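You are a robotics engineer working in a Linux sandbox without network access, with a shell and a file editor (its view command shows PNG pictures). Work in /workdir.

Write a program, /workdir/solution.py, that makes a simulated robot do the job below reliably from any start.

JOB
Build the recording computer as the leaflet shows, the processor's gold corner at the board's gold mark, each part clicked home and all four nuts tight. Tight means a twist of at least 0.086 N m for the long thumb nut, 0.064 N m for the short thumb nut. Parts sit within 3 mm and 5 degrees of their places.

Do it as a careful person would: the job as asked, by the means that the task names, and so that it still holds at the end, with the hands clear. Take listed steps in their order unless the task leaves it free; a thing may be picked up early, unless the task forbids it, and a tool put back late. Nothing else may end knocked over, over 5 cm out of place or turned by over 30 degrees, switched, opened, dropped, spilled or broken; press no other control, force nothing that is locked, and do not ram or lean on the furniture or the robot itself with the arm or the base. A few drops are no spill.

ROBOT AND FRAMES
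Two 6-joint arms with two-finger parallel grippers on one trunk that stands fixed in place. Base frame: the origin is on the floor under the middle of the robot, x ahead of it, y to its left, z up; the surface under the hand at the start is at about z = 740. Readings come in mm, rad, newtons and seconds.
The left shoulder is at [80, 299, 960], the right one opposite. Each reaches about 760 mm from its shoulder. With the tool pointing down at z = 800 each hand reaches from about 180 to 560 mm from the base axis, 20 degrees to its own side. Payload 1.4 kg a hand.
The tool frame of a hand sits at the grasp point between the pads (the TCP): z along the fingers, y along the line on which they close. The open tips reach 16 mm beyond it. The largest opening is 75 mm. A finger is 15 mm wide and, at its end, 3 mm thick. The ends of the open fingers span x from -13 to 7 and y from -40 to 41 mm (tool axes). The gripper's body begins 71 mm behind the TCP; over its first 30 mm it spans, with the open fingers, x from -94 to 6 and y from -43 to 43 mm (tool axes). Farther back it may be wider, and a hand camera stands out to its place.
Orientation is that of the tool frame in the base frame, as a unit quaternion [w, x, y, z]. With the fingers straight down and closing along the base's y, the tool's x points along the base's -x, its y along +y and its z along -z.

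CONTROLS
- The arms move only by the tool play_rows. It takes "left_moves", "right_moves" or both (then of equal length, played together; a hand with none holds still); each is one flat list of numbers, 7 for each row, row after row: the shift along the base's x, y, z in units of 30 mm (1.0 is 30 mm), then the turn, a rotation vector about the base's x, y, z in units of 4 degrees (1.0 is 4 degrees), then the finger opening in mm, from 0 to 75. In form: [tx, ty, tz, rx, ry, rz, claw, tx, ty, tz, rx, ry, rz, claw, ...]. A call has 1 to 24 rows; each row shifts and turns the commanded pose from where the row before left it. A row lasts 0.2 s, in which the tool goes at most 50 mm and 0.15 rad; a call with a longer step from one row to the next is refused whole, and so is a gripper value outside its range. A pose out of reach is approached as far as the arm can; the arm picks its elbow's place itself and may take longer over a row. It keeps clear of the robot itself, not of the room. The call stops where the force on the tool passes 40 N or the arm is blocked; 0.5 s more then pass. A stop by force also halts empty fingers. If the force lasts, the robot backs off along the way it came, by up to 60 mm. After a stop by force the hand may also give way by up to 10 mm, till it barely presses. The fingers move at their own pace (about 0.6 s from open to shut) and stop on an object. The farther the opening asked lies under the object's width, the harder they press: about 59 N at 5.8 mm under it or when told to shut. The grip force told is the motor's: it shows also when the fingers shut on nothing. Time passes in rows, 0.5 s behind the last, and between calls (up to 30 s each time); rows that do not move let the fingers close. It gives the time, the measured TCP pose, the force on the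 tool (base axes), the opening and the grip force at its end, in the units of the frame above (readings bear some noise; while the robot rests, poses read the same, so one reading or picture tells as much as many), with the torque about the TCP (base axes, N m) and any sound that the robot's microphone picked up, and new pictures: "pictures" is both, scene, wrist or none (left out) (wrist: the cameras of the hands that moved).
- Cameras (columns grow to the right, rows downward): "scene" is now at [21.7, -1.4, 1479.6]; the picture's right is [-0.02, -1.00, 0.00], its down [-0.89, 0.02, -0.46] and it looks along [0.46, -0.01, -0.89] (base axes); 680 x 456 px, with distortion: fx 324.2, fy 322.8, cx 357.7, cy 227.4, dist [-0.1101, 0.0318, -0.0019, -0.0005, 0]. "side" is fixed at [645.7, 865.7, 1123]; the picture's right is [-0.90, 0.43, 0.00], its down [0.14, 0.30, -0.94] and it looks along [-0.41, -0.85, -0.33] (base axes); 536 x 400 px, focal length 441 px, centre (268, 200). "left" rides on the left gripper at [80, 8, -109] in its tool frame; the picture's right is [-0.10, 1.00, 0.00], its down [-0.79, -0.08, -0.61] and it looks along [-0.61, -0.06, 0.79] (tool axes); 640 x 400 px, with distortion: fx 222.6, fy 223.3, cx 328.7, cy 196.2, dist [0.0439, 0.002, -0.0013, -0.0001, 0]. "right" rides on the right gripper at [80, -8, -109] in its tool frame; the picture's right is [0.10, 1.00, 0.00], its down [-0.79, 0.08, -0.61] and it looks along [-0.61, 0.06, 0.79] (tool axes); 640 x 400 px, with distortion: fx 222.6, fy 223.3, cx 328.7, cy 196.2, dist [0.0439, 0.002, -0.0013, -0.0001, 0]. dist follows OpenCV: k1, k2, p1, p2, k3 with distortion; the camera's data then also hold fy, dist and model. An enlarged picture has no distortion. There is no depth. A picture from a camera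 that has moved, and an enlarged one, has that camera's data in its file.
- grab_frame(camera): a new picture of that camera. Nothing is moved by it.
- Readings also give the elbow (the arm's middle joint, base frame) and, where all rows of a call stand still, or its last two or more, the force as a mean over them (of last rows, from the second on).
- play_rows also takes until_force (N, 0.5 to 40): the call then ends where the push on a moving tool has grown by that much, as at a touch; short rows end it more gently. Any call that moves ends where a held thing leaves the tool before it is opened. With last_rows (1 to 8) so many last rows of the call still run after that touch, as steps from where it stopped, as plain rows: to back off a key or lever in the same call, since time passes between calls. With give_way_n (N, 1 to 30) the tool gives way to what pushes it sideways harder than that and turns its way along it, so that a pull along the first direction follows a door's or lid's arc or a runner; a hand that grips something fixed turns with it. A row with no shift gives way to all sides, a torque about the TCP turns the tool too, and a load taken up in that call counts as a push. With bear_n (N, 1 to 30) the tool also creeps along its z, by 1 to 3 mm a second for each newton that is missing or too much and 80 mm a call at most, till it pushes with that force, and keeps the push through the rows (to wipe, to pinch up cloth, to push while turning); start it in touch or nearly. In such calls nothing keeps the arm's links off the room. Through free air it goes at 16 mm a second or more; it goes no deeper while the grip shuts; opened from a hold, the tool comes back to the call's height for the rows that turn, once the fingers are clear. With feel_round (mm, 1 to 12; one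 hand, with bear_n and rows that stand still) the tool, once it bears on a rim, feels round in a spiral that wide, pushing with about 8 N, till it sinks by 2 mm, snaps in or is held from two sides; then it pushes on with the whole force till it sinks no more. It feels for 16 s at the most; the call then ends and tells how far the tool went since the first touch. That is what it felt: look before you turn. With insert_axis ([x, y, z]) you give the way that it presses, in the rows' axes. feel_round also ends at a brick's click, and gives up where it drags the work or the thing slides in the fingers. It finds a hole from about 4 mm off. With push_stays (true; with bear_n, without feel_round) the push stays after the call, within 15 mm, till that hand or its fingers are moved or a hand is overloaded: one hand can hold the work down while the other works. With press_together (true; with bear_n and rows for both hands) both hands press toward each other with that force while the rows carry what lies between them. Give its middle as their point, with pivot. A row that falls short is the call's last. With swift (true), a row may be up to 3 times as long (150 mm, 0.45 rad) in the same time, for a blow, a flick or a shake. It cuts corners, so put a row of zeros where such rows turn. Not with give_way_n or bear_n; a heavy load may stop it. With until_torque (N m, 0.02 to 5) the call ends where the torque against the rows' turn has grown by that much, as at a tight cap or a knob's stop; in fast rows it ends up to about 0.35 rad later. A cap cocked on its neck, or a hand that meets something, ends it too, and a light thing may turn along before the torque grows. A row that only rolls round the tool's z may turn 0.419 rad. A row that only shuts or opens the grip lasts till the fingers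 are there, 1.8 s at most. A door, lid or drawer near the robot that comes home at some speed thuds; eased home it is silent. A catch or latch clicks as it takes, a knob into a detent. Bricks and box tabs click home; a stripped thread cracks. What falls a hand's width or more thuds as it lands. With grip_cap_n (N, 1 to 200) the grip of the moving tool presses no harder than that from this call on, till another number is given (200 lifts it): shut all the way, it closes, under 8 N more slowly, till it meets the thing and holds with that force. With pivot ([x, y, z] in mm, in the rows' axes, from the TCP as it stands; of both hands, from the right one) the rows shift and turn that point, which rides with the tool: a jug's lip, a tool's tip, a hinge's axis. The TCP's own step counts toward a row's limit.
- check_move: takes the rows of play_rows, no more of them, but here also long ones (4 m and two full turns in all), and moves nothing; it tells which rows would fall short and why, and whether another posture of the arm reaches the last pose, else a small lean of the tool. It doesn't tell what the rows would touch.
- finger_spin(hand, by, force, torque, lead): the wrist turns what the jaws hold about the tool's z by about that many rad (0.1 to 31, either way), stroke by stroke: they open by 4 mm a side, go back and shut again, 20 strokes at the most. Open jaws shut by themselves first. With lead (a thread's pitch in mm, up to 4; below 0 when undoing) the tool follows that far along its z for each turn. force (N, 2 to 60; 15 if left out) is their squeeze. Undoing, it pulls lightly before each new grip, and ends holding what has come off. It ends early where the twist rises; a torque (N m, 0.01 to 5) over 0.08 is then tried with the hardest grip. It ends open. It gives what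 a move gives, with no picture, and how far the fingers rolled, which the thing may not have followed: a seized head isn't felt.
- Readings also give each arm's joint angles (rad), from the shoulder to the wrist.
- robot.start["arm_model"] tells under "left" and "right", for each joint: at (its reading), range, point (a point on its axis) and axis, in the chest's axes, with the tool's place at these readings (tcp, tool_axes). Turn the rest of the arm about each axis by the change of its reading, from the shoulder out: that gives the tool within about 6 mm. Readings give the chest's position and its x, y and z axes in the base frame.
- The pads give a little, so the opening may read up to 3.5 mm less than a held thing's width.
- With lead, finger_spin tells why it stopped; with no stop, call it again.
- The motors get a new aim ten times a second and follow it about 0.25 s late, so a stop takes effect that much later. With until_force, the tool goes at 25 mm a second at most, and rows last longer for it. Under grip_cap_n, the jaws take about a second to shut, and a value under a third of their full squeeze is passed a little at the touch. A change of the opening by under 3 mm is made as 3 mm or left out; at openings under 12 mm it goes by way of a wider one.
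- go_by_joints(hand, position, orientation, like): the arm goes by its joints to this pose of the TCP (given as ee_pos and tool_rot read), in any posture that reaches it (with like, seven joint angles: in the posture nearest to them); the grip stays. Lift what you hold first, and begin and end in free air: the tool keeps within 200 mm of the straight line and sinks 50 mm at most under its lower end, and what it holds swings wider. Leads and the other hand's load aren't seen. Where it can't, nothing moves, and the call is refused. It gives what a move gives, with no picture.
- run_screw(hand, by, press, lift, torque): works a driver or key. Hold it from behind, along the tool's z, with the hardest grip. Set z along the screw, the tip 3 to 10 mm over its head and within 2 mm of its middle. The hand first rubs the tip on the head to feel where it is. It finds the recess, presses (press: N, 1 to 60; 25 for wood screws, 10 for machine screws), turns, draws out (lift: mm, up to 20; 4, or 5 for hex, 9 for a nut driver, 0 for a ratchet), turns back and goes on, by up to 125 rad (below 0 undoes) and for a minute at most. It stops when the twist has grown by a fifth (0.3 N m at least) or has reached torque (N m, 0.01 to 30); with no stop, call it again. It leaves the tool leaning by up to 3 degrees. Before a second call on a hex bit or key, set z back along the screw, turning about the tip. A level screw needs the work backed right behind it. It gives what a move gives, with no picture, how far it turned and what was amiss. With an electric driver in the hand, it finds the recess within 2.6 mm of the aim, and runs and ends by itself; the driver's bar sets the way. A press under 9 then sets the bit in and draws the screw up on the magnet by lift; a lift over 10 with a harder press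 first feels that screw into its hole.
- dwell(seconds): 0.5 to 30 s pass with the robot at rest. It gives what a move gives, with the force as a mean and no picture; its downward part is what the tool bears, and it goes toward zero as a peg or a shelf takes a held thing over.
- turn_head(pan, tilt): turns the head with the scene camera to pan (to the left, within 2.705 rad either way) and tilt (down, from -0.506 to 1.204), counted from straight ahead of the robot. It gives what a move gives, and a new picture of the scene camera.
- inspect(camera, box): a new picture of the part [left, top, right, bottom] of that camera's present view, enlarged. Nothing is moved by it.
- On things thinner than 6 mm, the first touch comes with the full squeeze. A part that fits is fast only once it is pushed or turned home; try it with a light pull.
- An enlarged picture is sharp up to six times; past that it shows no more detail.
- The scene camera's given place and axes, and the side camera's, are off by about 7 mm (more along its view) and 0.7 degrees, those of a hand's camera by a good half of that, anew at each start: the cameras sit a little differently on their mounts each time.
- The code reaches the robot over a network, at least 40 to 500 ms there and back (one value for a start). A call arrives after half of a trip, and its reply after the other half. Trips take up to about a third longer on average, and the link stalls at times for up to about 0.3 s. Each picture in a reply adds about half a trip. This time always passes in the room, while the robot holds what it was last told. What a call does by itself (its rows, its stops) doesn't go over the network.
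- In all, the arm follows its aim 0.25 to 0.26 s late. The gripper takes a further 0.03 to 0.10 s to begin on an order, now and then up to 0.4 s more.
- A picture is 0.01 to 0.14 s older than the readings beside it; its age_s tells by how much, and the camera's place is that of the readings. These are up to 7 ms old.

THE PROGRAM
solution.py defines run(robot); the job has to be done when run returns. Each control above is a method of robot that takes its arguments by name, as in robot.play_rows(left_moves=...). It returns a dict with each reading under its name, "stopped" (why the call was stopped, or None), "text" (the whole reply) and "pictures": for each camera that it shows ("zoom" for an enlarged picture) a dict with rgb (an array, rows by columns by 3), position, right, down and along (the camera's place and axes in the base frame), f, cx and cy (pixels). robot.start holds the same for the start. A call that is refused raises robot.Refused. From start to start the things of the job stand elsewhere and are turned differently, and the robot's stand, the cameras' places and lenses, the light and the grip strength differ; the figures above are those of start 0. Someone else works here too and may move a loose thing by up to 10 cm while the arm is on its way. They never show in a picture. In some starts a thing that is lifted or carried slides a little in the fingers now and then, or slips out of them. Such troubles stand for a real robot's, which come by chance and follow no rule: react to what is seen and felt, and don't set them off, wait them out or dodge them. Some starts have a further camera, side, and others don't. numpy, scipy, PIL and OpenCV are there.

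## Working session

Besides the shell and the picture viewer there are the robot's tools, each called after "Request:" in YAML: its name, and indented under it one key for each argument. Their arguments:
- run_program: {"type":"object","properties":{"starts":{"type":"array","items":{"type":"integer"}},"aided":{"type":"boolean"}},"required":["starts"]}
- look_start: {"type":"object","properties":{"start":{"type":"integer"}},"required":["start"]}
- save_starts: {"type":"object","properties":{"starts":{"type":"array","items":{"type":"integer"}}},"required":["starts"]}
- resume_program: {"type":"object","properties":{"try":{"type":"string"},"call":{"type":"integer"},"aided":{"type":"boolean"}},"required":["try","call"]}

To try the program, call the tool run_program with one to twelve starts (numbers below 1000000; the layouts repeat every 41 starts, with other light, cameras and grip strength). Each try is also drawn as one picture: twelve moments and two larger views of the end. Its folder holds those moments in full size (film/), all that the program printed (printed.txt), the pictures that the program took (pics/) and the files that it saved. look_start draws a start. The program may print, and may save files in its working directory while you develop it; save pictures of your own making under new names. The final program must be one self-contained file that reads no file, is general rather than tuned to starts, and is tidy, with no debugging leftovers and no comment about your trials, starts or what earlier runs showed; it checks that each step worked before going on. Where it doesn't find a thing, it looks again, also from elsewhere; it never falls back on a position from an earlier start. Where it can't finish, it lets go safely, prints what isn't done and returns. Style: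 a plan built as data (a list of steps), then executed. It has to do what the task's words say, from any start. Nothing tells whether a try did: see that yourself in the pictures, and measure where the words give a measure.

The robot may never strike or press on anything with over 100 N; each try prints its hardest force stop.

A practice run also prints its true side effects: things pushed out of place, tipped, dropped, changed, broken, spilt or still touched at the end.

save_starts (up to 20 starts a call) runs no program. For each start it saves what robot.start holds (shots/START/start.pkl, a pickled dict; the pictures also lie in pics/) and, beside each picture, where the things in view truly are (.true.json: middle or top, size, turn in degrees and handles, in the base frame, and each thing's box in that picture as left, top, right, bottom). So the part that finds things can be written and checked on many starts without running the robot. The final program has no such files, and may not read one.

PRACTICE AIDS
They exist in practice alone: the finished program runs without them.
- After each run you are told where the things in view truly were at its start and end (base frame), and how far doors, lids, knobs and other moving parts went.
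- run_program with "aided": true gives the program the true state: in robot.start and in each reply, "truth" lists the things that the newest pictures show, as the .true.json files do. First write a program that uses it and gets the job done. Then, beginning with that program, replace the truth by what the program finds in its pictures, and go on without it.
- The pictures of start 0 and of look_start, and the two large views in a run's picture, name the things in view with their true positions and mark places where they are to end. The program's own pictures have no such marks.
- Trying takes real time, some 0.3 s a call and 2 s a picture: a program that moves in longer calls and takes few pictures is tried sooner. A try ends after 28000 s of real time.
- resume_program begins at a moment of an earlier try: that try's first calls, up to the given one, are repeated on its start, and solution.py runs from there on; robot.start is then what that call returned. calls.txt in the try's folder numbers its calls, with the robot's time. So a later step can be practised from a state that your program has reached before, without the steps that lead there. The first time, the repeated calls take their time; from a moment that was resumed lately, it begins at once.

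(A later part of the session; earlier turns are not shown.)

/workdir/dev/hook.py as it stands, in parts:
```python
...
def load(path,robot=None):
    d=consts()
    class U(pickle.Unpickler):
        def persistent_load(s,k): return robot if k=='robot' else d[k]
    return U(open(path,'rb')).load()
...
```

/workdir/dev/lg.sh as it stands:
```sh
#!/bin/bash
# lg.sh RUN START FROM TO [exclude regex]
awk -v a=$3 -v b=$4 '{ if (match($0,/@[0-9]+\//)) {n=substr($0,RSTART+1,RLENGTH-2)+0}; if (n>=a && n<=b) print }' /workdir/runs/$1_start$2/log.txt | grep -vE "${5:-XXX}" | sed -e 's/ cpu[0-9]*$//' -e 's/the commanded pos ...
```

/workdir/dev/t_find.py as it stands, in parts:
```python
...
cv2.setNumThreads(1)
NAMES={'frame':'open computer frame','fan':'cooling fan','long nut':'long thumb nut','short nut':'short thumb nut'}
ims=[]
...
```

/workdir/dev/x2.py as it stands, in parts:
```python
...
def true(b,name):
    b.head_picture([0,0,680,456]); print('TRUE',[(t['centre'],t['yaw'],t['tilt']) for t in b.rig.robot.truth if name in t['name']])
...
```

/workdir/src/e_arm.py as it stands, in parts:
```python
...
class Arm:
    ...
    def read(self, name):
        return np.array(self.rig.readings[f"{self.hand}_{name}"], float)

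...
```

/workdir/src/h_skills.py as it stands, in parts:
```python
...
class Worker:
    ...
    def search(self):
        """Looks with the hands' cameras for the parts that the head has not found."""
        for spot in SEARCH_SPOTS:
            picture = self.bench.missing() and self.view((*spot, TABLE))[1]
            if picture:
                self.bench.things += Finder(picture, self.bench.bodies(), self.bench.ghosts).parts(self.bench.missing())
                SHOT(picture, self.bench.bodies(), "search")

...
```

```bash
cd /workdir && python - <<'EOF'
import json,glob
f=sorted(glob.glob('shots/0/pics/*scene*.true.json')+glob.glob('shots/0/*scene*.true.json'))[0]
d=json.load(open(f))
d=d if isinstance(d,list) else d.get('things',d)
for t in d:
    if 'nut' in t['name'] or 'frame' in t['name']: print(t)
EOF
ls runs/030_start0 | head -8; ls runs/030_start0/pics | wc -l; du -sh runs/030_start0; df -h /workdir | tail -1; grep -E "heat sink|long thumb" runs/030_start8/truth.txt | awk -F';' '{s=substr($1,1,4); o=""; for(i=1;i<=NF;i++) if($i~/heat sink|long thumb/) o=o $i; if(o!=p) print s o; p=o}' | sed -e 's/long thumb //g' | tail -32 | cut -c1-170
```

```text
{'name': 'open computer frame', 'centre': [380.0, 40.0, 791.0], 'size': [348.0, 260.0, 102.0], 'yaw': -89.0, 'tilt': 0, 'foot_top_z': [740.0, 842.0], 'box': [259, 189, 412, 286]}
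{'name': 'long thumb nut', 'centre': [221.0, -200.0, 773.0], 'size': [20.0, 20.0, 46.0], 'yaw': 39.0, 'tilt': 0, 'foot_top_z': [750.0, 796.0], 'box': [439, 284, 451, 297]}
{'name': 'long thumb nut', 'centre': [250.0, -271.0, 773.0], 'size': [20.0, 20.0, 46.0], 'yaw': 56.0, 'tilt': 0, 'foot_top_z': [750.0, 796.0], 'box': [467, 270, 479, 283]}
{'name': 'short thumb nut', 'centre': [343.0, -302.0, 748.0], 'size': [20.0, 20.0, 17.0], 'yaw': -158.0, 'tilt': 0, 'foot_top_z': [740.0, 757.0], 'box': [471, 240, 480, 249]}
{'name': 'short thumb nut', 'centre': [322.0, -401.0, 748.0], 'size': [20.0, 20.0, 17.0], 'yaw': -3.0, 'tilt': 0, 'foot_top_z': [740.0, 757.0], 'box': [510, 247, 520, 256]}
calls.txt
film
film.png
log.txt
o0027_1survey.jpg
o0056_2sight.jpg
o0059_3sight.jpg
o0072_4hold.jpg
758
158M	runs/030_start0
/dev/vda        252G  5.7G   76G   7% /
382  heat sink [490.0, -24.0, 797.0] y-86.0 t1 nut [488.0, 28.0, 806.0] y134.0 t0 nut [494.0, -76.0, 809.0] y-166.0 t0
387  heat sink [490.0, -24.0, 797.0] y-86.0 t1 nut [488.0, 28.0, 806.0] y134.0 t0 nut [494.0, -76.0, 808.0] y7.0 t0
388  heat sink [490.0, -24.0, 797.0] y-86.0 t1 nut [488.0, 28.0, 806.0] y134.0 t0 nut [494.0, -76.0, 808.0] y-1.0 t0
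392  heat sink [490.0, -24.0, 797.0] y-86.0 t1 nut [488.0, 28.0, 806.0] y134.0 t0 nut [494.0, -76.0, 808.0] y-2.0 t0
393  heat sink [490.0, -24.0, 797.0] y-87.0 t1 nut [488.0, 28.0, 806.0] y134.0 t0 nut [494.0, -76.0, 808.0] y171.0 t0
394  heat sink [490.0, -24.0, 797.0] y-87.0 t1 nut [488.0, 28.0, 806.0] y134.0 t0 nut [494.0, -76.0, 808.0] y164.0 t0
399  heat sink [490.0, -24.0, 797.0] y-87.0 t1 nut [488.0, 28.0, 806.0] y134.0 t0 nut [494.0, -76.0, 808.0] y-7.0 t0
400  heat sink [490.0, -24.0, 797.0] y-87.0 t1 nut [488.0, 28.0, 806.0] y134.0 t0 nut [494.0, -76.0, 808.0] y-14.0 t0
413  heat sink [490.0, -24.0, 797.0] y-87.0 t1 nut [488.0, 28.0, 806.0] y134.0 t0 nut [494.0, -76.0, 808.0] y-13.0 t0
414  heat sink [490.0, -24.0, 797.0] y-87.0 t1 nut [488.0, 28.0, 806.0] y134.0 t0 nut [494.0, -76.0, 807.0] y-102.0 t0
415  heat sink [490.0, -24.0, 797.0] y-87.0 t1 nut [488.0, 28.0, 806.0] y134.0 t0 nut [494.0, -76.0, 807.0] y-103.0 t0
416  heat sink [490.0, -24.0, 797.0] y-87.0 t1 nut [488.0, 28.0, 806.0] y134.0 t0 nut [494.0, -76.0, 807.0] y-102.0 t0
420  heat sink [490.0, -24.0, 797.0] y-87.0 t1 nut [488.0, 28.0, 806.0] y134.0 t0 nut [494.0, -76.0, 807.0] y-104.0 t0
436  heat sink [490.0, -24.0, 797.0] y-87.0 t1 nut [488.0, 28.0, 806.0] y134.0 t0 nut [494.0, -76.0, 807.0] y-125.0 t0
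440  heat sink [490.0, -24.0, 797.0] y-87.0 t1 nut [488.0, 28.0, 806.0] y134.0 t0 nut [494.0, -76.0, 807.0] y-127.0 t0
458  heat sink [490.0, -24.0, 797.0] y-87.0 t1 nut [488.0, 28.0, 806.0] y134.0 t0 nut [494.0, -76.0, 807.0] y-129.0 t0
463  heat sink [490.0, -24.0, 797.0] y-87.0 t1 nut [488.0, 28.0, 806.0] y134.0 t0 nut [494.0, -76.0, 807.0] y-130.0 t0
488  heat sink [490.0, -24.0, 797.0] y-87.0 t1 nut [488.0, 28.0, 806.0] y134.0 t0 nut [494.0, -76.0, 807.0] y-132.0 t0
493  heat sink [490.0, -24.0, 797.0] y-87.0 t1 nut [488.0, 28.0, 806.0] y134.0 t0 nut [494.0, -76.0, 807.0] y-136.0 t0
511  heat sink [490.0, -24.0, 797.0] y-87.0 t1 nut [488.0, 28.0, 806.0] y134.0 t0 nut [494.0, -76.0, 807.0] y-137.0 t0
515  heat sink [490.0, -24.0, 797.0] y-87.0 t1 nut [488.0, 28.0, 806.0] y134.0 t0 nut [494.0, -76.0, 807.0] y-142.0 t0
516  heat sink [490.0, -24.0, 797.0] y-87.0 t1 nut [488.0, 28.0, 806.0] y134.0 t0 nut [494.0, -76.0, 807.0] y-143.0 t0
517  heat sink [490.0, -24.0, 797.0] y-87.0 t1 nut [488.0, 28.0, 806.0] y134.0 t0 nut [494.0, -76.0, 807.0] y-142.0 t0
531  heat sink [490.0, -24.0, 797.0] y-87.0 t1 nut [488.0, 28.0, 806.0] y134.0 t0 nut [494.0, -76.0, 807.0] y-145.0 t0
532  heat sink [490.0, -24.0, 797.0] y-87.0 t1 nut [488.0, 28.0, 806.0] y134.0 t0 nut [494.0, -76.0, 807.0] y-146.0 t0
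536  heat sink [490.0, -24.0, 797.0] y-87.0 t1 nut [488.0, 28.0, 806.0] y134.0 t0 nut [494.0, -76.0, 807.0] y-145.0 t0
537  heat sink [490.0, -24.0, 797.0] y-87.0 t1 nut [488.0, 28.0, 806.0] y134.0 t0 nut [494.0, -76.0, 807.0] y-148.0 t0
538  heat sink [490.0, -24.0, 797.0] y-87.0 t1 nut [488.0, 28.0, 806.0] y134.0 t0 nut [494.0, -76.0, 807.0] y-149.0 t0
542  heat sink [490.0, -24.0, 797.0] y-87.0 t1 nut [488.0, 28.0, 806.0] y134.0 t0 nut [494.0, -76.0, 807.0] y-148.0 t0
557  heat sink [490.0, -24.0, 797.0] y-87.0 t1 nut [488.0, 28.0, 806.0] y134.0 t0 nut [494.0, -76.0, 807.0] y-149.0 t0
561  heat sink [490.0, -24.0, 797.0] y-87.0 t1 nut [488.0, 28.0, 806.0] y134.0 t0 nut [494.0, -76.0, 807.0] y-153.0 t0
567  heat sink [490.0, -24.0, 797.0] y-87.0 t1 nut [488.0, 28.0, 806.0] y134.0 t0 nut [494.0, -76.0, 807.0] y-154.0 t0
```

```bash
cd /workdir && grep -l -i crack runs/030_*/texts.txt; grep -oh "heard[^|]*" runs/030_*/texts.txt | sort | uniq -c; dev/lg.sh 030 1 1060 1290 "look|views|frame" | tail -42 | cut -c1-110;  awk -F';' '{s=substr($1,1,4)+0; o=""; for(i=1;i<=NF;i++) if($i~/short thumb nut .4/) o=o $i; if(o!=p && s>1120 && s<1290) printf "%d%s,",s,substr(o,index(o,"] y")+1); p=o}' runs/030_start1/truth.txt | sed 's/ t0//g;s/\.0//g'
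```

```text
     35 heard: snap
      8 heard: snap 
 lower False h -0.1 F [ 0.4 -0.4 5.1] [-0.1 0.2 0.0|0.2 -0.0 -0.1] @1067/2084
 measure 0.89 [0.4 0.0 -0.2|0.0 0.1 0.5]
strokes left 195 4.799999999999997 @1074/2087
 travel left 13 [426.5 188.3 884. ] tilt 0 @1074/2087
 stroke 0.09 F [ 5.7 -2.4 0.2] 19.1 [-0.2 0.1 0.0|0.1 -0.3 0.5]
 stroke 0.07 F [-2.4 1.5 -2.8] 18.0 [0.1 0.0 0.4|0.8 0.7 1.3]
 stroke 0.04 F [-0.8 0.7 0.7] 18.0 [0.1 0.0 0.6|0.5 0.3 1.4]
 stroke 0.02 F [ 2.2 -1.3 1.3] 18.8 [0.1 0.3 0.9|0.1 0.5 1.4]
 stroke 0.09 F [ 3.3 -2.1 -1.7] 18.8 [0.1 0.4 0.6|0.5 -0.5 1.1]
 stroke 0.06 F [ 5.3 -2.5 0.4] 18.0 [-0.0 0.3 0.6|-0.2 -0.5 1.0]
 stroke 0.06 F [ 3.5 -1.1 0.2] 18.6 [-0.2 0.4 0.4|-0.2 -0.8 0.8]
 stroke 0.03 F [ 2.3 -1.4 1.6] 19.1 [0.1 0.5 1.1|0.8 1.3 0.7]
 stroke 0.04 F [ 1.5 -1.2 -0.7] 18.0 [0.1 0.5 0.9|0.5 -0.2 1.1]
 stroke 0.06 F [ 4.4 -3. 0.5] 18.0 [0.0 0.5 0.5|0.4 0.5 1.2]
 stroke 0.03 F [-4.2 1.7 -0.5] 18.6 [0.1 0.6 0.8|0.1 0.2 0.6]
 stroke 0.00 F [-1. -0.7 -0.7] 0.0 [-3.9 -0.6 2.2|7.0 -14.0 -0.7] stopped in row 18 (left hand): the held thin
 stroke 0.01 F [-0.5 -0.1 0.1] 0.0 [-1.7 -2.4 -1.0|13.6 -3.3 -0.7] stopped in row 12 (left hand): the held thi
 measure 0.84 [0.0 -0.0 0.0|-0.1 -0.1 1.2]
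 stroke 0.07 F [ 2.6 -1.3 1.2] 18.6 [-0.4 -0.1 0.7|-0.2 -0.3 -0.2]
 stroke 0.07 F [ 2.3 -1.1 1.4] 18.6 [-0.1 -0.1 1.1|-0.4 -0.4 -0.1]
 stroke 0.07 F [ 2.6 -0.8 1.6] 18.6 [-0.2 -0.1 1.0|-0.1 -0.2 -0.1]
 stroke 0.13 F [-0.8 -1.1 0.7] 18.6 [-0.3 -0.3 0.7|-0.7 -0.3 -0.3]
 stroke 0.03 F [ 3.2 -1.1 1.8] 18.3 [-0.4 -0.1 0.6|-0.5 -0.3 -0.2]
 stroke 0.03 F [ 5.3 -2.1 -0.3] 18.6 [-0.4 -0.2 0.7|-0.5 -0.9 -1.0]
 stroke 0.11 F [ 2.9 -2. 3.3] 18.6 [-0.3 -0.1 0.9|-0.9 -0.8 -1.0]
 stroke 0.05 F [ 4.5 -2.5 0.3] 18.6 [-0.2 -0.4 0.6|-0.7 -0.7 -0.7]
 measure 0.84 [0.0 -0.0 0.0|-0.0 -0.1 1.1]
 stroke 0.08 F [ 2.6 -1.6 0.4] 18.3 [-0.3 -0.1 0.7|-0.4 -0.5 -1.4]
 stroke 0.04 F [ 5.4 -1.6 0. ] 18.3 [-0.4 -0.3 0.6|-0.4 -0.5 -0.9]
 stroke 0.07 F [-1.9 1.6 -1. ] 18.6 [-0.4 -0.1 0.9|-1.3 -1.8 -1.7]
 stroke 0.08 F [ 2.9 -1.9 1.6] 18.6 [-0.1 -0.3 0.7|-0.4 -0.6 -1.2]
 stroke 0.10 F [-0.5 0.3 -0.6] 18.3 [0.0 -0.1 0.9|-1.4 -1.7 -1.6]
 stroke 0.06 F [ 3.8 -1.9 -0.6] 18.3 [0.1 -0.5 0.7|-0.9 -1.0 -1.7]
 stroke 0.07 F [ 0.4 0.5 -0.3] 18.3 [-0.1 -0.3 0.7|-1.1 -1.2 -1.9]
 stroke 0.03 F [-0.7 0.3 -0.1] 0.0 [-3.6 -1.9 -3.6|7.2 -14.3 -3.1] stopped in row 18 (left hand): the held thi
 measure 0.86 [-0.0 0.0 -0.0|-0.0 -0.1 1.2]
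TROUBLE Trouble the nut does not get tight @1274/2603
strokes left 195 1.2050172872314988 @1275/2603
 travel left 1 [426.5 188.3 884. ] tilt 0 @1275/2603
 stroke 0.02 F [ 0.2 -0.2 0.1] 0.0 [-3.6 -1.2 0.5|7.3 -13.7 0.1] stopped in row 18 (left hand): the held thing
 stroke -0.01 F [ 0.2 -0.5 0.1] 0.0 [-1.8 -3.4 3.3|15.8 -4.6 -0.2] stopped in row 12 (left hand): the held thi
 measure 0.88 [-0.0 0.1 -0.0|0.1 -0.1 1.1]
1121 y110,1124 y109,1125 y-78,1126 y-85,1130 y-87,1131 y85,1132 y78,1137 y-97,1138 y-105,1143 y71,1144 y64,1148 y63,1149 y23,1153 y22,
```

```bash
cd /workdir && dev/lg.sh 030 4 1054 1300 "look|views|frame|hold" | awk '/stroke /{n++; if(n%4) next} {print}' | cut -c1-130
```

```text
===== screw on short nut 1 @1054/1919
route 1.7 ['l45', 'l45'] @1054/1919
 travel left 23 [ 350.8 -250.5 789. ] tilt 45 @1054/1919
 sight short nut [((0.88), (0.89)), ((0.16), (0.26))] 0 [0.1 0.1 6.4|1.0 -0.7 -0.0]
 sight short nut [((0.85), (0.87)), ((0.16), (0.23))] 0 [-0.0 -0.0 3.3|-0.4 0.3 -0.1]
 grip left 18.4 20 F [-1.3 2.3 0.6] [0.0 -0.1 -0.2|0.3 -0.2 0.1] @1063/1934
 travel left 25 [534.6 114. 890.8] tilt 45 @1066/1936
 miss 11.26 [0.1 0.3 -0.2|-3.5 -0.1 26.7]
 miss 1.48 [0.1 0.1 -0.1|-1.0 -1.0 1.4]
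 lower False h -0.3 F [-0.4 0.5 1.3] [0.2 -0.2 0.1|0.3 -0.4 -0.3] @1083/1957
 measure 0.94 [0.1 0.2 0.1|0.4 -0.0 0.3]
strokes left 150 4.799999999999997 @1090/1960
 travel left 29 [539.5 109.3 882.7] tilt 30 @1090/1960
 stroke 0.02 F [-1.1 -1.2 -0.1] 19.1 [-0.0 -0.2 -0.0|-0.6 -1.8 -0.6]
 stroke 0.04 F [-6.4 0.9 -0.3] 17.8 [-0.0 -0.0 0.1|-0.3 -2.6 -1.5]
 stroke 0.09 F [-9.1 1.8 0.2] 18.7 [-0.2 0.0 -0.3|-0.4 -2.3 -0.4]
 stroke 0.15 F [-8.2 0.3 0.1] 18.5 [0.3 0.2 0.3|-0.3 -0.4 -0.6]
TROUBLE Trouble the left arm did not get there: None @1166/2178
strokes left 150 4.799999999999997 @1167/2178
 travel left 2 [539.5 109.3 882.7] tilt 30 @1167/2178
TROUBLE Trouble the left arm did not get there: None @1168/2180
strokes left 150 4.799999999999997 @1169/2180
 travel left 1 [539.5 109.3 882.7] tilt 30 @1169/2180
TROUBLE Trouble the left arm did not get there: None @1174/2185
strokes left 150 4.799999999999997 @1175/2185
 travel left 3 [540.1 109.6 882.7] tilt 30 @1175/2185
 measure 0.84 [0.0 -0.0 -0.0|-0.0 -0.2 0.5]
===== screw on short nut 2 @1203/2228
route 2.2 ['r0', 'r0', 'l15', 'l15'] @1203/2228
 travel left 41 [ 200. 560. 1000.] tilt 0 @1203/2228
 travel right 24 [ 321.6 -384.1 792. ] tilt 0 @1205/2240
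 sight short nut [((0.85), (0.85)), ((0.37), (0.43))] 0 [0.1 0.0 17.0|0.1 -0.4 -0.1]
 sight short nut [((0.84), (0.85)), ((0.36), (0.41))] 0 [0.0 -0.2 -5.6|0.0 0.1 -0.3]
 grip right 17.6 20 F [-0.1 0.4 1.6] [0.0 -0.1 -0.1|0.6 0.2 -0.7] @1214/2255
 travel right 22 [ 320.2 -160. 791.2] tilt 0 @1216/2257
 travel right 30 [ 200. -560. 1000.] tilt 0 @1224/2271
 travel left 45 [ 322.7 -157.3 791.4] tilt 15 @1226/2279
 sight short nut [((0.88), (0.89)), ((0.42), (0.45))] 0 [0.0 -0.0 9.6|0.1 -0.2 -0.0]
 sight short nut [((0.85), (0.85)), ((0.36), (0.38))] 0 [0.0 0.0 -8.6|0.0 -0.1 -0.1]
 grip left 17.5 20 F [0. 0.8 0.4] [-0.0 0.2 -0.0|1.1 -1.0 1.3] @1242/2306
 travel left 27 [540.4 156.4 894.7] tilt 15 @1245/2308
 miss 11.57 [-0.3 0.0 0.2|-0.9 -0.5 28.8]
 miss 1.15 [0.1 0.4 0.3|-1.1 0.3 0.4]
 lower False h 4.2 F [ 2.5 -3.3 7.4] [0.7 -0.4 -0.2|1.2 2.1 4.2] @1260/2328
 felt ['the left tool went since the first touch: [0.6, 0.1, -0.1]'] [-1.5 0. 10. ]
 eased stopped in row 2 (left hand): the force on the tool changed by as much as was asked; the commanded pose now lies on the row
 lower True h 3.7 F [-0.8 -0.2 5. ] [1.3 -1.1 0.7|2.1 0.7 3.7] @1263/2349
 travel left 1 [540.4 156.4 894.7] tilt 15 @1265/2351
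 miss 10.49 [-0.1 0.5 -0.1|0.6 0.2 26.1]
 miss 0.35 [-0.3 0.2 -0.0|-0.1 -0.2 0.7]
 lower False h -1.1 F [-1.7 1.4 1.6] [0.2 0.0 -0.1|-0.4 -0.3 -1.1] @1276/2362
 measure 0.89 [0.1 -0.3 -0.0|-0.3 -0.4 -0.7]
strokes left 180 4.799999999999997 @1283/2364
 travel left 23 [542.5 156.8 883.8] tilt 15 @1283/2364
TROUBLE Trouble the left arm did not get there: None @1285/2377
strokes left 180 4.799999999999997 @1286/2377
 travel left 1 [542.5 156.8 883.8] tilt 15 @1286/2377
 stroke 0.11 F [-2.9 0.9 -3.4] 19.3 [-0.9 -5.3 -0.8|-3.4 0.3 -0.6]
 stroke 0.13 F [-2.7 0.3 0.2] 18.5 [-0.7 -5.2 -0.2|-3.7 -0.1 -0.0]
 stroke 0.08 F [-0.4 0.5 0.1] 18.5 [-0.6 -4.8 -0.3|-3.3 1.2 -0.7]
 stroke 0.09 F [-5.4 2.2 0.5] 18.5 [-0.6 -4.7 -0.5|-3.5 0.1 -0.9]
 stroke -0.01 F [-1.6 -2.2 -0.1] 0.0 [-0.6 -6.1 -0.3|7.0 -8.8 2.9] stopped in row 17 (left hand): the held thing left the tool; 
 measure 0.82 [-0.1 -0.1 0.0|-0.2 0.1 0.6]
```

```bash
cd /workdir && cat runs/030_*/texts.txt | cut -d' ' -f2- | sed -E 's/-?[0-9]+(\.[0-9]+)?/N/g; s/left|right/H/g' | sort | uniq -c | sort -rn | cut -c1-420 | head -20; grep -h "felt\|eased" runs/030_*/log.txt | cut -c1-330 | head -6
```

```text
    125 stopped in row N (H hand): the force on the tool changed by as much as was asked; the commanded pose now lies on the row's line, as far along as the tool got
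     57 the H tool went since the first touch: [N, N, N]
     35 heard: snap
     27 stopped in row N (H hand): the held thing H the tool; the commanded pose is now the measured one
     12 H hand out of reach, approached as far as the arm can: row N (row N: the arm would meet the robot's body; short by N mm and N rad)
      7 the H tool went since the first touch: [N, N, N] | heard: snap | stopped in row N (H hand): it sank and bears again, or is held from two sides; the commanded pose is now the measured one
      3 H hand out of reach, approached as far as the arm can: row N (row N: joint N at its end (N is at the shoulder); short by N mm and N rad)
      2 stopped in row N (H hand): the force on the tool passed its limit at N N (the readings are from after the stop); the commanded pose is now the measured one
      1 the H tool went since the first touch: [N, N, N] | stopped in row N (H hand): it sank and bears again, or is held from two sides; the commanded pose is now the measured one
      1 heard: snap | stopped in row N (H hand): the force on the tool passed its limit at N N (the readings are from after the stop); the commanded pose is now the measured one
  felt ['the right tool went since the first touch: [-0.2, 0.4, 0.0]'] [-4.9 -4.   8.9]
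  eased stopped in row 3 (right hand): the force on the tool changed by as much as was asked; the commanded pose now lies on the row's line, as far along as the tool got [-3.1 -2.9  0.2]
  felt ['the left tool went since the first touch: [0.6, 0.7, -0.1]'] [-3.6  0.9  8.4]
  eased stopped in row 2 (left hand): the force on the tool changed by as much as was asked; the commanded pose now lies on the row's line, as far along as the tool got [-0.9 -0.6  2.5]
  felt ['the left tool went since the first touch: [-0.3, 0.5, -1.1]'] [-7.7  0.9  7.7]
  eased stopped in row 2 (left hand): the force on the tool changed by as much as was asked; the commanded pose now lies on the row's line, as far along as the tool got [-0.9 -0.5 -0.2]
```

```bash
cd /workdir && cat > dev/tab.py <<'EOF'
import sys,re,glob
run=sys.argv[1]; pat=sys.argv[2]
for f in sorted(glob.glob('runs/%s_start*/log.txt'%run),key=lambda f:int(re.findall(r'start(\d+)',f)[0])):
    on=False; out=''
    for l in open(f):
        if l.startswith('====='):
            if out: print(out)
            on=bool(re.search(pat,l)); out=(re.findall(r'start(\d+)',f)[0]+' '+' '.join(l.split()[1:-2][-2:])+': ') if on else ''
        elif on:
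            if l.startswith('route'): out+=''.join(re.findall(r"'(\w+)'",l)[-1:])+' '
            if l.startswith('  miss'): last=l.split()[1]+'('+' '.join(l.split('|')[1].split()[:2])+')'
            if l.startswith(' lower'): out+=('F' if 'True' in l else ' m'+last+' ')+'h'+l.split()[3]+' '
            if l.startswith('  press'): pf=re.findall(r'\[([^\]]*)\]',l); snap='snap' in l; out=re.sub(r'P\S+ $','',out)+'P%s%s '%(pf[1].split()[2],'*'*snap)
            if l.startswith('  measure'): out+='z'+l.split()[-1][:-1]+' '
            if l.startswith('TROUBLE'): out+='!! '
    if out: print(out)
EOF
python dev/tab.py 030 "processor|heat|fan|cooler"; python dev/tab.py 030 "memory|card|drive" | cut -c1-330
```

```text
0 the processor: r15  m1.59(-0.4 -1.3) h1.7 Fh1.3  m0.55(0.5 0.0) h-0.3 P15.4 z-1.3 
0 heat sink: r15  m0.55(-0.2 0.4) h1.5 P11.6 z0.5 
0 the fan: r15  m1.47(1.4 -0.2) h1.3 P20.4* z0.3 
0 chip cooler: r30  m0.40(-0.3 0.0) h0.8 P15.9* z-0.2 
1 the processor: r30  m0.75(-0.0 0.7) h-0.1 P14.2 z-0.6 
1 heat sink: r30 !! r45  m1.79(0.7 -1.5) h0.6 P14.1 z0.6 
1 the fan: r30  m1.55(0.9 -1.2) h5.5 Fh-0.1 P19.3* z0.2 
1 chip cooler: r45  m0.32(-0.1 -0.2) h0.2 P16.7 z-0.4 
2 the processor: r15 !!  !! !! !! 
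3 the processor: r15  m0.94(0.4 0.7) h2.0 Fh1.8  m0.77(0.6 0.1) h1.6 Fh0.9 P16.1 !! l0  m0.53(0.1 0.5) h0.4 P10.7 z-0.2 
3 heat sink: r30  m0.52(-0.1 0.3) h-0.3 P14. z-0.4 
3 the fan: r30  m2.40(1.6 -1.6) h2.1 P21.8* z-0.2 
3 chip cooler: r15  m1.16(1.0 -0.3) h1.6 P16.7* z-0.1 
4 the processor: r0  m0.64(0.5 0.2) h4.1 Fh3.0  m1.65(0.1 1.5) h1.7 Fh1.4  m1.01(-0.2 -0.6) h1.1 P16. z0.2 
4 heat sink: r0  m0.99(0.7 -0.1) h-0.6 P13.2 z0.2 
4 the fan: r15  m1.86(0.7 -1.4) h1.1 P19.5* z1.0 
4 chip cooler: r15  m1.22(0.9 0.7) h0.8 P22.* z0.1 
5 the processor: r30  m1.74(-1.3 -0.6) h0.7 P11.4 z0.2 
5 heat sink: r45  m1.69(1.1 -1.2) h0.1 P14.9 z-0.4 
5 the fan: r45 !! r45 !! l0  m1.01(-0.7 -0.7) h3.9 Fh0.1 P20.8* z-0.0 
5 chip cooler: l0  m1.64(0.5 -1.5) h0.9 P17.3* z-0.2 
6 the processor: l0  m0.95(-0.0 -0.8) h2.6 Fh-0.8 P12.2 z-1.0 
6 heat sink: l15  m0.66(-0.3 -0.3) h0.4 P17.4 z-1.0 
8 the processor: r30  m1.99(0.4 -1.7) h0.0 P13.4 z-0.6 
8 heat sink: r15  m0.47(-0.4 -0.1) h0.4 P12.7 z0.5 
0 stick 1: l15  m0.69(-0.6 0.2) h5.3 Fh4.3  m0.81(0.3 0.3) h5.2 Fh2.3 P14.3* z0.9 
0 stick 2: l15  m0.64(0.5 0.0) h3.9 Fh2.1 P12.2* z-0.5 
0 stick 3: l0  m1.04(0.2 0.9) h6.6 Fh5.2  m1.44(-0.3 0.9) h5.2 Fh3.6  m0.45(-0.0 -0.0) h5.4 Fh3.0 P14.6* z0.2 
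0 stick 4: l15  m1.92(1.1 1.1) h4.4 Fh2.7 P15.2* z-0.2 
0 graphics card: l0  m1.08(1.1 -0.2) h3.9 Fh0.1 P4.8* z2.4 
0 sound card: l0  m0.54(-0.4 0.2) h3.3 P11.5* z1.0 
0 drive 1: r0 !! r0 !! r0 !! r15  m0.89(-0.6 0.4) h-0.3 P13.* z-0.0 
0 drive 2: r0  m1.05(0.6 -0.3) h4.9 Fh0.8 P9.2* z-1.5 
1 stick 1: l15  m1.10(1.0 -0.1) h5.5 Fh1.9 P17.* z-0.7 
1 stick 2: l30  m1.08(0.7 -0.0) h3.7 Fh1.4 P32.  m1.59(-1.5 0.4) h2.9 P18.2* z-0.4 
1 stick 3: l15  m1.50(1.2 0.7) h3.9 Fh3.9  m1.38(1.0 -0.7) h5.5 Fh5.3  m1.09(-0.9 -0.3) h3.8 Fh1.7 P13.8* z-0.1 
1 stick 4: l30  m0.90(0.7 0.1) h4.9 Fh2.4 P32.4  m0.55(0.4 -0.0) h3.1 P31.  m1.39(-0.6 -0.5) h4.0 Fh6.2 !! l31  m1.19(0.8 0.6) h4.2 Fh6.5  m0.74(-0.1 0.2) h4.8 Fh6.0  m0.88(-0.5 0.6) h5.2 Fh8.0 !! l44  m0.91(-0.6 0.5) h7.6 Fh5.1 z1.6 
1 graphics card: r30  m1.62(0.2 -0.4) h4.9 Fh-0.5 P6.8* z2.5 
1 sound card: l0  m0.98(-0.5 -0.5) h7.9 Fh4.5  m0.53(0.3 0.5) h7.3 Fh0.8 P6.4* z2.2 
1 drive 1: r0  m1.65(-1.5 -0.6) h1.4 P16.1* z-0.8 
1 drive 2: r0  m1.44(0.9 -1.1) h0.8 P19.2* z-1.6 
3 stick 1: l0  m0.92(0.8 -0.1) h5.6 Fh2.4 P32.4  m0.74(0.3 -0.2) h2.7 P18.2  m1.19(0.1 1.1) h5.0 Fh2.0 P33.8 !! l4 !! l4  m0.88(-0.6 -0.2) h3.3 P10.* z0.6 
3 stick 2: l15  m0.87(-0.3 0.6) h5.5 Fh2.7 P27.8  m1.38(0.0 -1.3) h5.1 Fh3.6  m1.13(-1.0 0.5) h4.2 Fh3.7 !! l17  m0.67(0.2 0.5) h5.1 Fh3.4 P16.3* z0.3 
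3 stick 3: l0  m0.77(-0.5 -0.3) h4.3 Fh0.5 P6.8* z-0.0 
3 stick 4: l0  m1.29(0.2 1.2) h5.2 Fh2.6 P14.1* z-0.1 
3 graphics card: l0  m1.05(0.3 1.1) h3.5 Fh0.5 P3.7* z2.7 
3 sound card:  !!  !!  !!  !! 
4 stick 1: l15  m0.84(-0.1 0.1) h4.8 Fh1.8 P17.2* z0.6 
4 stick 2: l15 !! l15 !! l15 !! l0  m0.63(-0.0 -0.1) h4.0 Fh2.1 P18.5* z0.6 
4 stick 3: l15  m1.15(1.0 0.2) h3.9 Fh2.3 P15.8* z0.2 
4 stick 4: l15  m0.91(-0.4 0.4) h5.1 Fh3.9  m0.71(-0.5 -0.4) h4.4 Fh3.3 P11.2* z0.1 
4 graphics card: r45 !! l0  m1.08(-0.9 0.1) h3.1 P13.6* z2.0 
4 sound card: l0 !! l15  m2.16(-2.1 -0.1) h8.5 Fh8.4  m1.12(0.9 -0.3) h7.9 Fh5.4  m1.15(-1.1 -0.3) h9.2 Fh3.4 P16.6* z1.4 
4 drive 1: r0  m0.94(0.5 -0.6) h0.2 P19.* z0.4 
4 drive 2: r0 !! r0 !! r0 !! r0 !! 
5 stick 1: l0  m1.15(0.1 -0.0) h4.4 Fh2.4 P28.7  m1.02(-0.3 -0.9) h4.6 Fh2.2 P15.2* z0.4 
5 stick 2: l0  m0.94(0.3 -0.5) h3.8 Fh2.3 P14.3* z-0.2 
5 stick 3: l0  m0.44(0.1 -0.1) h3.4 P12.8* z0.4 
5 stick 4: l0  m0.85(0.6 0.5) h3.9 Fh1.8 P28.4  m1.14(-0.1 -1.1) h3.9 Fh3.4 P15.8* z0.4 
5 graphics card: r30 !! r45 !! r45  m0.58(0.3 -0.3) h7.3 Fh0.2 P8.4* z1.0 
5 sound card: r15 !! r30 !! r15 !! r30 !! 
```

```bash
cd /workdir && grep "out of reach\|passed its" runs/030_*/texts.txt | sed 's/runs.030_//; s/.texts.txt//; s/hand out of reach, approached as far as the arm can//' | cut -c1-200
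```

```text
start1:904 right : row 1 (row 1: the arm would meet the robot's body; short by 3.0 mm and 0.017 rad)
start1:905 right : row 1 (row 1: the arm would meet the robot's body; short by 9.0 mm and 0.035 rad)
start1:906 right : row 1 (row 1: the arm would meet the robot's body; short by 9.0 mm and 0.035 rad)
start1:907 right : row 1 (row 1: the arm would meet the robot's body; short by 9.0 mm and 0.035 rad)
start1:908 right : row 1 (row 1: the arm would meet the robot's body; short by 9.0 mm and 0.035 rad)
start1:909 right : row 1 (row 1: the arm would meet the robot's body; short by 9.0 mm and 0.035 rad)
start1:910 right : row 1 (row 1: the arm would meet the robot's body; short by 9.0 mm and 0.035 rad)
start1:911 right : row 1 (row 1: the arm would meet the robot's body; short by 9.0 mm and 0.035 rad)
start1:912 right : row 1 (row 1: the arm would meet the robot's body; short by 9.0 mm and 0.035 rad)
start1:913 right : row 1 (row 1: the arm would meet the robot's body; short by 9.0 mm and 0.035 rad)
start1:914 heard: snap | stopped in row 4 (right hand): the force on the tool passed its limit at 51 N (the readings are from after the stop); the commanded pose is now the measured one
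start2:119 right : row 7 (row 7: the arm would meet the robot's body; short by 3.0 mm and 0.035 rad)
start2:120 right : row 1 (row 1: the arm would meet the robot's body; short by 5.0 mm and 0.052 rad)
start3:613 stopped in row 1 (left hand): the force on the tool passed its limit at 45 N (the readings are from after the stop); the commanded pose is now the measured one
start4:954 stopped in row 5 (left hand): the force on the tool passed its limit at 46 N (the readings are from after the stop); the commanded pose is now the measured one
start6:80 right : row 13 (row 13: joint 4 at its end (1 is at the shoulder); short by 10.0 mm and 0.017 rad)
start6:394 right : row 9 (row 9: joint 4 at its end (1 is at the shoulder); short by 19.0 mm and 0.07 rad)
start6:396 right : row 4 (row 4: joint 4 at its end (1 is at the shoulder); short by 13.0 mm and 0.052 rad)
```

```bash
cd /workdir && W=135 dev/lg.sh 030 3 533 671 "look|views|frame|travel|eased" | sed 's/the left tool went since the first touch//'
```

```text
===== click in memory stick 1 @533/911
route 0.3 ['l4', 'l0'] @533/911
 sight memory stick [((0.78), (0.79))] 6.5 [-1.1 -0.4 0.1|-0.1 -0.7 0.1]
 sight memory stick [((0.79), (0.81))] 6.5 [-0.1 -0.0 0.0|-0.1 -0.2 0.1]
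 grip left 6.2 6.6 F [-0.9 -0.5 -0.2] [-0.0 -0.2 0.3|-0.4 1.2 0.5] @550/945
 hold 0.58 0.80 [0.1 -0.0 -0.1|-0.0 -0.1 0.0] [0.1 -0.1 -0.1|-1.4 -0.1 -0.0] SLIP
 hold 0.75 0.76 [0.3 -0.1 0.2|-0.0 -0.0 -0.3] [0.3 -0.1 0.2|-0.0 0.0 -0.4]
 miss 13.05 [-0.4 -0.4 -0.6|1.7 2.1 31.6]
 hold 0.77 0.77 [0.4 -0.0 0.3|-0.1 -0.1 0.2] [0.4 0.0 0.3|-0.1 -0.1 0.4]
 miss 0.92 [-0.1 -0.1 -0.1|0.8 -0.1 -0.3]
 lower False h 5.6 F [-0.4 1. 0.5] [-0.3 0.2 -0.1|0.2 -0.8 5.6] @568/970
 felt [': [-0.3, 0.4, -3.3]'] [2.1 1.8 8.8]
 lower True h 2.4 F [ 2.6 -1. 2.2] [1.6 -0.4 0.1|0.1 -0.2 2.4] @571/990
 press [ 0. 0. -3.5] [-0.1 -0.9 11.6] [-0.5 0.1 0.3|0.3 1.0 2.3]
 press [ 0. 0. -7.] [-1. 0.8 13.5] [-0.5 0.1 0.0|0.3 1.0 2.2]
 press [ 0. 0. -10.5] [-1.3 1.7 16.3] [-0.4 0.2 0.0|0.2 1.0 2.0]
 press [ 0. 0. -14.] [-0.9 1.8 22.4] [-0.4 0.1 0.0|0.2 1.1 1.5]
 press [ 0. 0. -17.5] [-0.1 1.3 22.8] [-0.4 0.1 0.0|-0.2 1.2 1.4]
 press [ 0. 0. -21.] [-0.3 -0.4 20.3] [-0.5 -0.2 0.0|-0.3 1.2 1.4]
 press [ 0. 0. -24.5] [ 0.9 -0.5 22.9] [-0.4 0.1 0.0|-1.4 1.7 0.5]
 press [ 0. 0. -28.] [-0.6 -0.3 23.8] [-0.4 -0.0 0.0|-2.4 2.2 -0.1]
 press [ 0. 0. -31.5] [ 0. -0.4 24.1] [-0.2 0.3 0.0|-3.1 2.5 -1.0]
 press [ 0. 0. -35.] [ 0.4 2.3 23.8] [-0.2 0.1 -0.1|-3.5 2.4 -1.4]
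 press [ 0. 0. -38.5] [-2. 0.2 27.5] [-0.2 0.1 -0.1|-4.6 2.8 -2.3]
 press [ 0. 0. -42.] [-0.1 1.5 32.4] [-0.1 0.3 -0.0|-4.5 3.1 -2.5]
 hold 0.75 0.76 [0.1 1.7 -0.1|0.8 -0.1 -0.7] [0.0 2.1 -0.1|1.0 -0.0 -0.7]
 miss 12.88 [-2.2 0.3 -0.0|0.1 -1.7 29.3]
 hold 0.77 0.79 [0.2 1.7 -0.1|0.8 -0.1 -0.9] [0.2 2.2 -0.0|1.0 -0.1 -1.0]
 miss 0.74 [-0.1 0.1 -0.3|0.3 -0.2 -0.7]
 lower False h 2.7 F [1.9 0.8 2.8] [0.0 0.0 0.2|-0.2 -0.3 2.7] @601/1016
 press [ 0. 0. -3.5] [ 1.4 -0.6 14.7] [0.1 -0.1 -0.0|-0.4 -0.0 2.5]
 press [ 0. 0. -7.] [-0.2 -0.3 18.4] [0.2 0.0 0.0|-0.6 0.2 2.3]
 press [ 0. 0. -10.5] [-0.6 1.6 23.2] [0.2 -0.1 0.0|-0.7 0.6 2.0]
 press [ 0. 0. -14.] [ 1.1 1.1 24.6] [0.3 0.1 0.0|-1.6 1.0 1.2]
 press [ 0. 0. -17.5] [-1.1 1.1 22.4] [0.3 -0.0 0.0|-1.1 1.1 1.3]
 press [ 0. 0. -21.] [-0.9 0.2 24.7] [0.4 0.2 0.0|-1.9 1.4 -0.0]
 press [ 0. 0. -24.5] [ 0.6 0. 24.2] [0.4 0.2 0.0|-3.5 2.0 -0.4]
 press [ 0. 0. -28.] [-0.3 -2. 25.7] [0.4 0.2 0.1|-3.7 2.7 -1.0]
 press [ 0. 0. -31.5] [-0.9 0.5 29.2] [0.6 0.4 0.2|-4.1 3.1 -1.6]
 press [ 0. 0. -35.] [-1.3 2.1 25.6] [0.5 0.3 0.2|-3.8 2.9 -1.5]
 press [ 0. 0. -38.5] [ 0. -0.6 34.4] [0.5 0.3 0.2|-4.1 3.6 -1.9]
 press [ 0. 0. -42.] [-0.7 2.8 18.2] [-0.2 -0.4 0.2|-0.7 0.9 2.1] stopped in row 1 (left hand): the force on the tool passed its limit 
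 hold 0.75 0.77 [-0.0 2.0 -0.1|1.1 0.0 -0.6] [-0.0 2.4 -0.0|1.3 0.0 -0.5]
 miss 11.57 [-1.7 0.4 0.2|-0.4 -1.9 26.6]
 hold 0.75 0.78 [0.1 1.8 -0.1|1.0 -0.1 -0.3] [0.0 2.5 0.0|1.3 -0.1 -0.2]
 miss 1.19 [0.5 -0.1 -0.2|0.1 1.1 -0.4]
 lower False h 5.0 F [ 0.8 -0.3 -0.8] [0.1 -0.2 -0.2|0.1 -0.4 5.0] @627/1039
 felt [': [-0.5, 0.3, -3.3]'] [4.3 8. 8.1]
 lower True h 2.0 F [ 1.8 -1.2 0.6] [2.3 -0.4 0.2|-0.4 -0.2 2.0] @630/1060
 press [ 0. 0. -3.5] [ 2.7 -2.1 11.5] [-0.0 -0.0 0.2|-0.2 0.1 1.9]
 press [ 0. 0. -7.] [ 1.6 -1. 15.2] [-0.1 -0.1 0.2|-0.5 0.3 1.7]
 press [ 0. 0. -10.5] [-1. 0.6 18.5] [-0.2 -0.2 0.0|-0.5 0.2 1.3]
 press [ 0. 0. -14.] [ 0.4 0.4 23.9] [-0.2 -0.1 0.1|-0.7 0.1 0.8]
 press [ 0. 0. -17.5] [-0.4 0.1 23.9] [-0.2 -0.0 0.1|-1.2 0.7 0.7]
 press [ 0. 0. -21.] [ 0.2 2.8 24.8] [-0.1 -0.1 0.2|-2.4 1.5 0.1]
 press [ 0. 0. -24.5] [-0.2 2.6 23.4] [0.1 0.0 0.1|-2.7 1.6 -1.0]
 press [ 0. 0. -28.] [ 0.3 6. 26.5] [0.1 0.1 0.0|-2.5 1.3 -1.5]
 press [ 0. 1.5 -31.5] [ 0.1 1.7 25.7] [0.5 0.3 0.1|-4.4 2.8 -2.3]
 press [ 0. 1.5 -35. ] [-1.5 1.6 27.4] [0.6 0.3 0.1|-4.3 2.9 -2.3]
 press [ 0. 1.5 -38.5] [-1.5 2.1 33.8] [0.6 0.4 0.1|-4.4 3.1 -2.7]
TROUBLE Trouble the memory stick does not go home @643/1072
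route 0.7 ['l3', 'l4'] @643/1072
TROUBLE Trouble there is no clear way for the left arm @644/1072
route 3.6 ['l3', 'l4'] @644/1072
 hold 0.75 0.76 [-0.0 2.0 -0.0|0.8 0.0 -1.2] [-0.0 2.5 0.0|1.0 0.0 -1.3]
 miss 12.80 [-2.7 0.2 -0.2|-0.6 -2.4 28.2]
 hold 0.75 0.78 [0.0 2.0 -0.0|0.7 -0.0 -1.0] [-0.1 2.4 0.1|1.0 0.1 -1.3]
 miss 0.88 [-0.5 0.2 0.2|-0.6 -0.2 0.2]
 lower False h 3.3 F [ 1.5 -1.8 -0.9] [-0.2 0.1 0.1|0.0 0.2 3.3] @657/1102
 press [ 0. 0. -3.5] [-1.7 0.9 4.1] [0.1 0.1 -0.0|0.6 0.6 3.1]
 press [ 0. 0. -7.] [-2. 0. 9.8] [0.2 0.2 -0.0|0.6 0.8 2.9]
 press [ 0. 0. -10.5] [ 0.1 -0.8 12.6] [0.2 0.1 -0.1|0.6 0.9 2.7]
 press [ 0. 0. -14.] [-0.1 -0.1 10.7] [0.2 0.3 -0.0|0.5 1.0 1.6]
 press [ 0. 0. -17.5] [ 1. -0.3 9.3] [0.2 0.2 -0.0|0.3 0.9 0.5] heard: snap
 press [ 0. 0. -21.] [ 0.3 -0.5 10. ] [0.1 0.1 -0.0|0.4 1.1 -0.1] heard: snap
 measure 0.78 [-0.5 -0.0 -0.1|0.4 0.3 0.6]
===== click in memory stick 2 @671/1114
route 0.2 ['l15', 'l15'] @671/1114
 sight memory stick [((0.81), (0.81))] 6.5 [-0.7 -0.3 -0.0|-0.3 -0.4 0.1]
 sight memory stick [((0.8), (0.83))] 6.5 [0.2 0.1 -0.1|0.2 0.2 -0.0]
```

```bash
cd /workdir && cat > dev/bias.py <<'EOF'
import sys,re,glob,numpy as np,collections
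np.set_printoptions(precision=2,suppress=True,linewidth=200)
R=collections.defaultdict(list)
for run in sys.argv[1:]:
  for f in sorted(glob.glob('runs/%s_start*/log.txt'%run)):
    t=open(f.replace('log','truth')).readline(); 
    m=re.search(r'open computer frame \S+ \S+ \S+ y(\S+)',open(f.replace('log','truth')).read()); a=np.radians(float(m.group(1)))
    Q=np.array([[np.cos(a),np.sin(a),0],[-np.sin(a),np.cos(a),0],[0,0,1]])
    name=None; last=None
    for l in list(open(f))+['===== end x x']:
        if l.startswith('====='):
            if name and last is not None and not l.startswith('===== end'): R[name].append(last)
            name=' '.join(l.split()[1:-2]); last=None
        if l.startswith('  measure'):
            v=np.array(re.findall(r'-?\d+\.\d+',l)[1:7],float); last=np.r_[Q@v[:3],Q@v[3:]]
for k,v in R.items(): print('%-28s'%k,len(v),np.mean(v,0),np.std(v,0))
EOF
python dev/bias.py 030
```

```text
seat the processor           7 [-0.47  0.15 -0.03 -0.19  0.22 -0.47] [0.36 0.92 0.39 0.34 0.4  0.53]
seat the heat sink           7 [-0.11  0.11 -0.13 -0.18 -0.02  0.  ] [0.15 0.27 0.3  0.91 0.47 0.56]
screw on long nut 1          7 [-0.14 -0.08  0.   -0.03  0.04 -0.29] [0.1  0.1  0.   0.1  0.05 0.37]
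screw on long nut 2          5 [-0.15 -0.    0.    0.03  0.06  0.58] [0.18 0.14 0.   0.09 0.14 0.74]
click in the fan             5 [-0.05 -0.56  0.08 -0.6  -1.04  0.26] [0.27 0.32 0.21 0.73 0.26 0.41]
click in memory stick 1      5 [-0.28 -0.17 -0.06  0.14  0.02  0.36] [0.41 0.37 0.24 0.26 0.34 0.55]
click in memory stick 2      5 [ 0.2  -0.16 -0.02 -0.11  0.36 -0.04] [0.35 0.35 0.17 0.2  0.75 0.42]
click in memory stick 3      5 [-0.02  0.06 -0.18 -0.14  0.04  0.14] [0.28 0.48 0.1  0.19 0.21 0.17]
click in memory stick 4      5 [-0.18  0.29 -0.1  -0.21  0.88  0.36] [0.56 0.36 0.19 0.17 1.04 0.65]
click in the chip cooler     5 [-0.26  0.   -0.08  0.03 -0.24 -0.16] [0.43 0.22 0.17 0.19 0.17 0.16]
click in the graphics card   5 [ 0.46  1.01 -0.04  0.23 -0.32  2.12] [0.64 0.31 0.15 0.79 0.53 0.6 ]
click in the sound card      3 [ 0.45  0.55 -0.2   0.19 -0.22  1.53] [0.6  0.82 0.67 0.86 0.45 0.5 ]
screw on short nut 1         3 [-0.07 -0.04  0.   -0.    0.14  0.83] [0.05 0.04 0.   0.08 0.04 0.25]
screw on short nut 2         3 [-0.03 -0.    0.    0.06  0.03  0.87] [0.09 0.09 0.   0.1  0.09 0.21]
click in drive 1             3 [-0.09 -0.48 -0.4   0.97 -0.02 -0.13] [0.15 0.37 0.24 0.73 0.49 0.5 ]
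```

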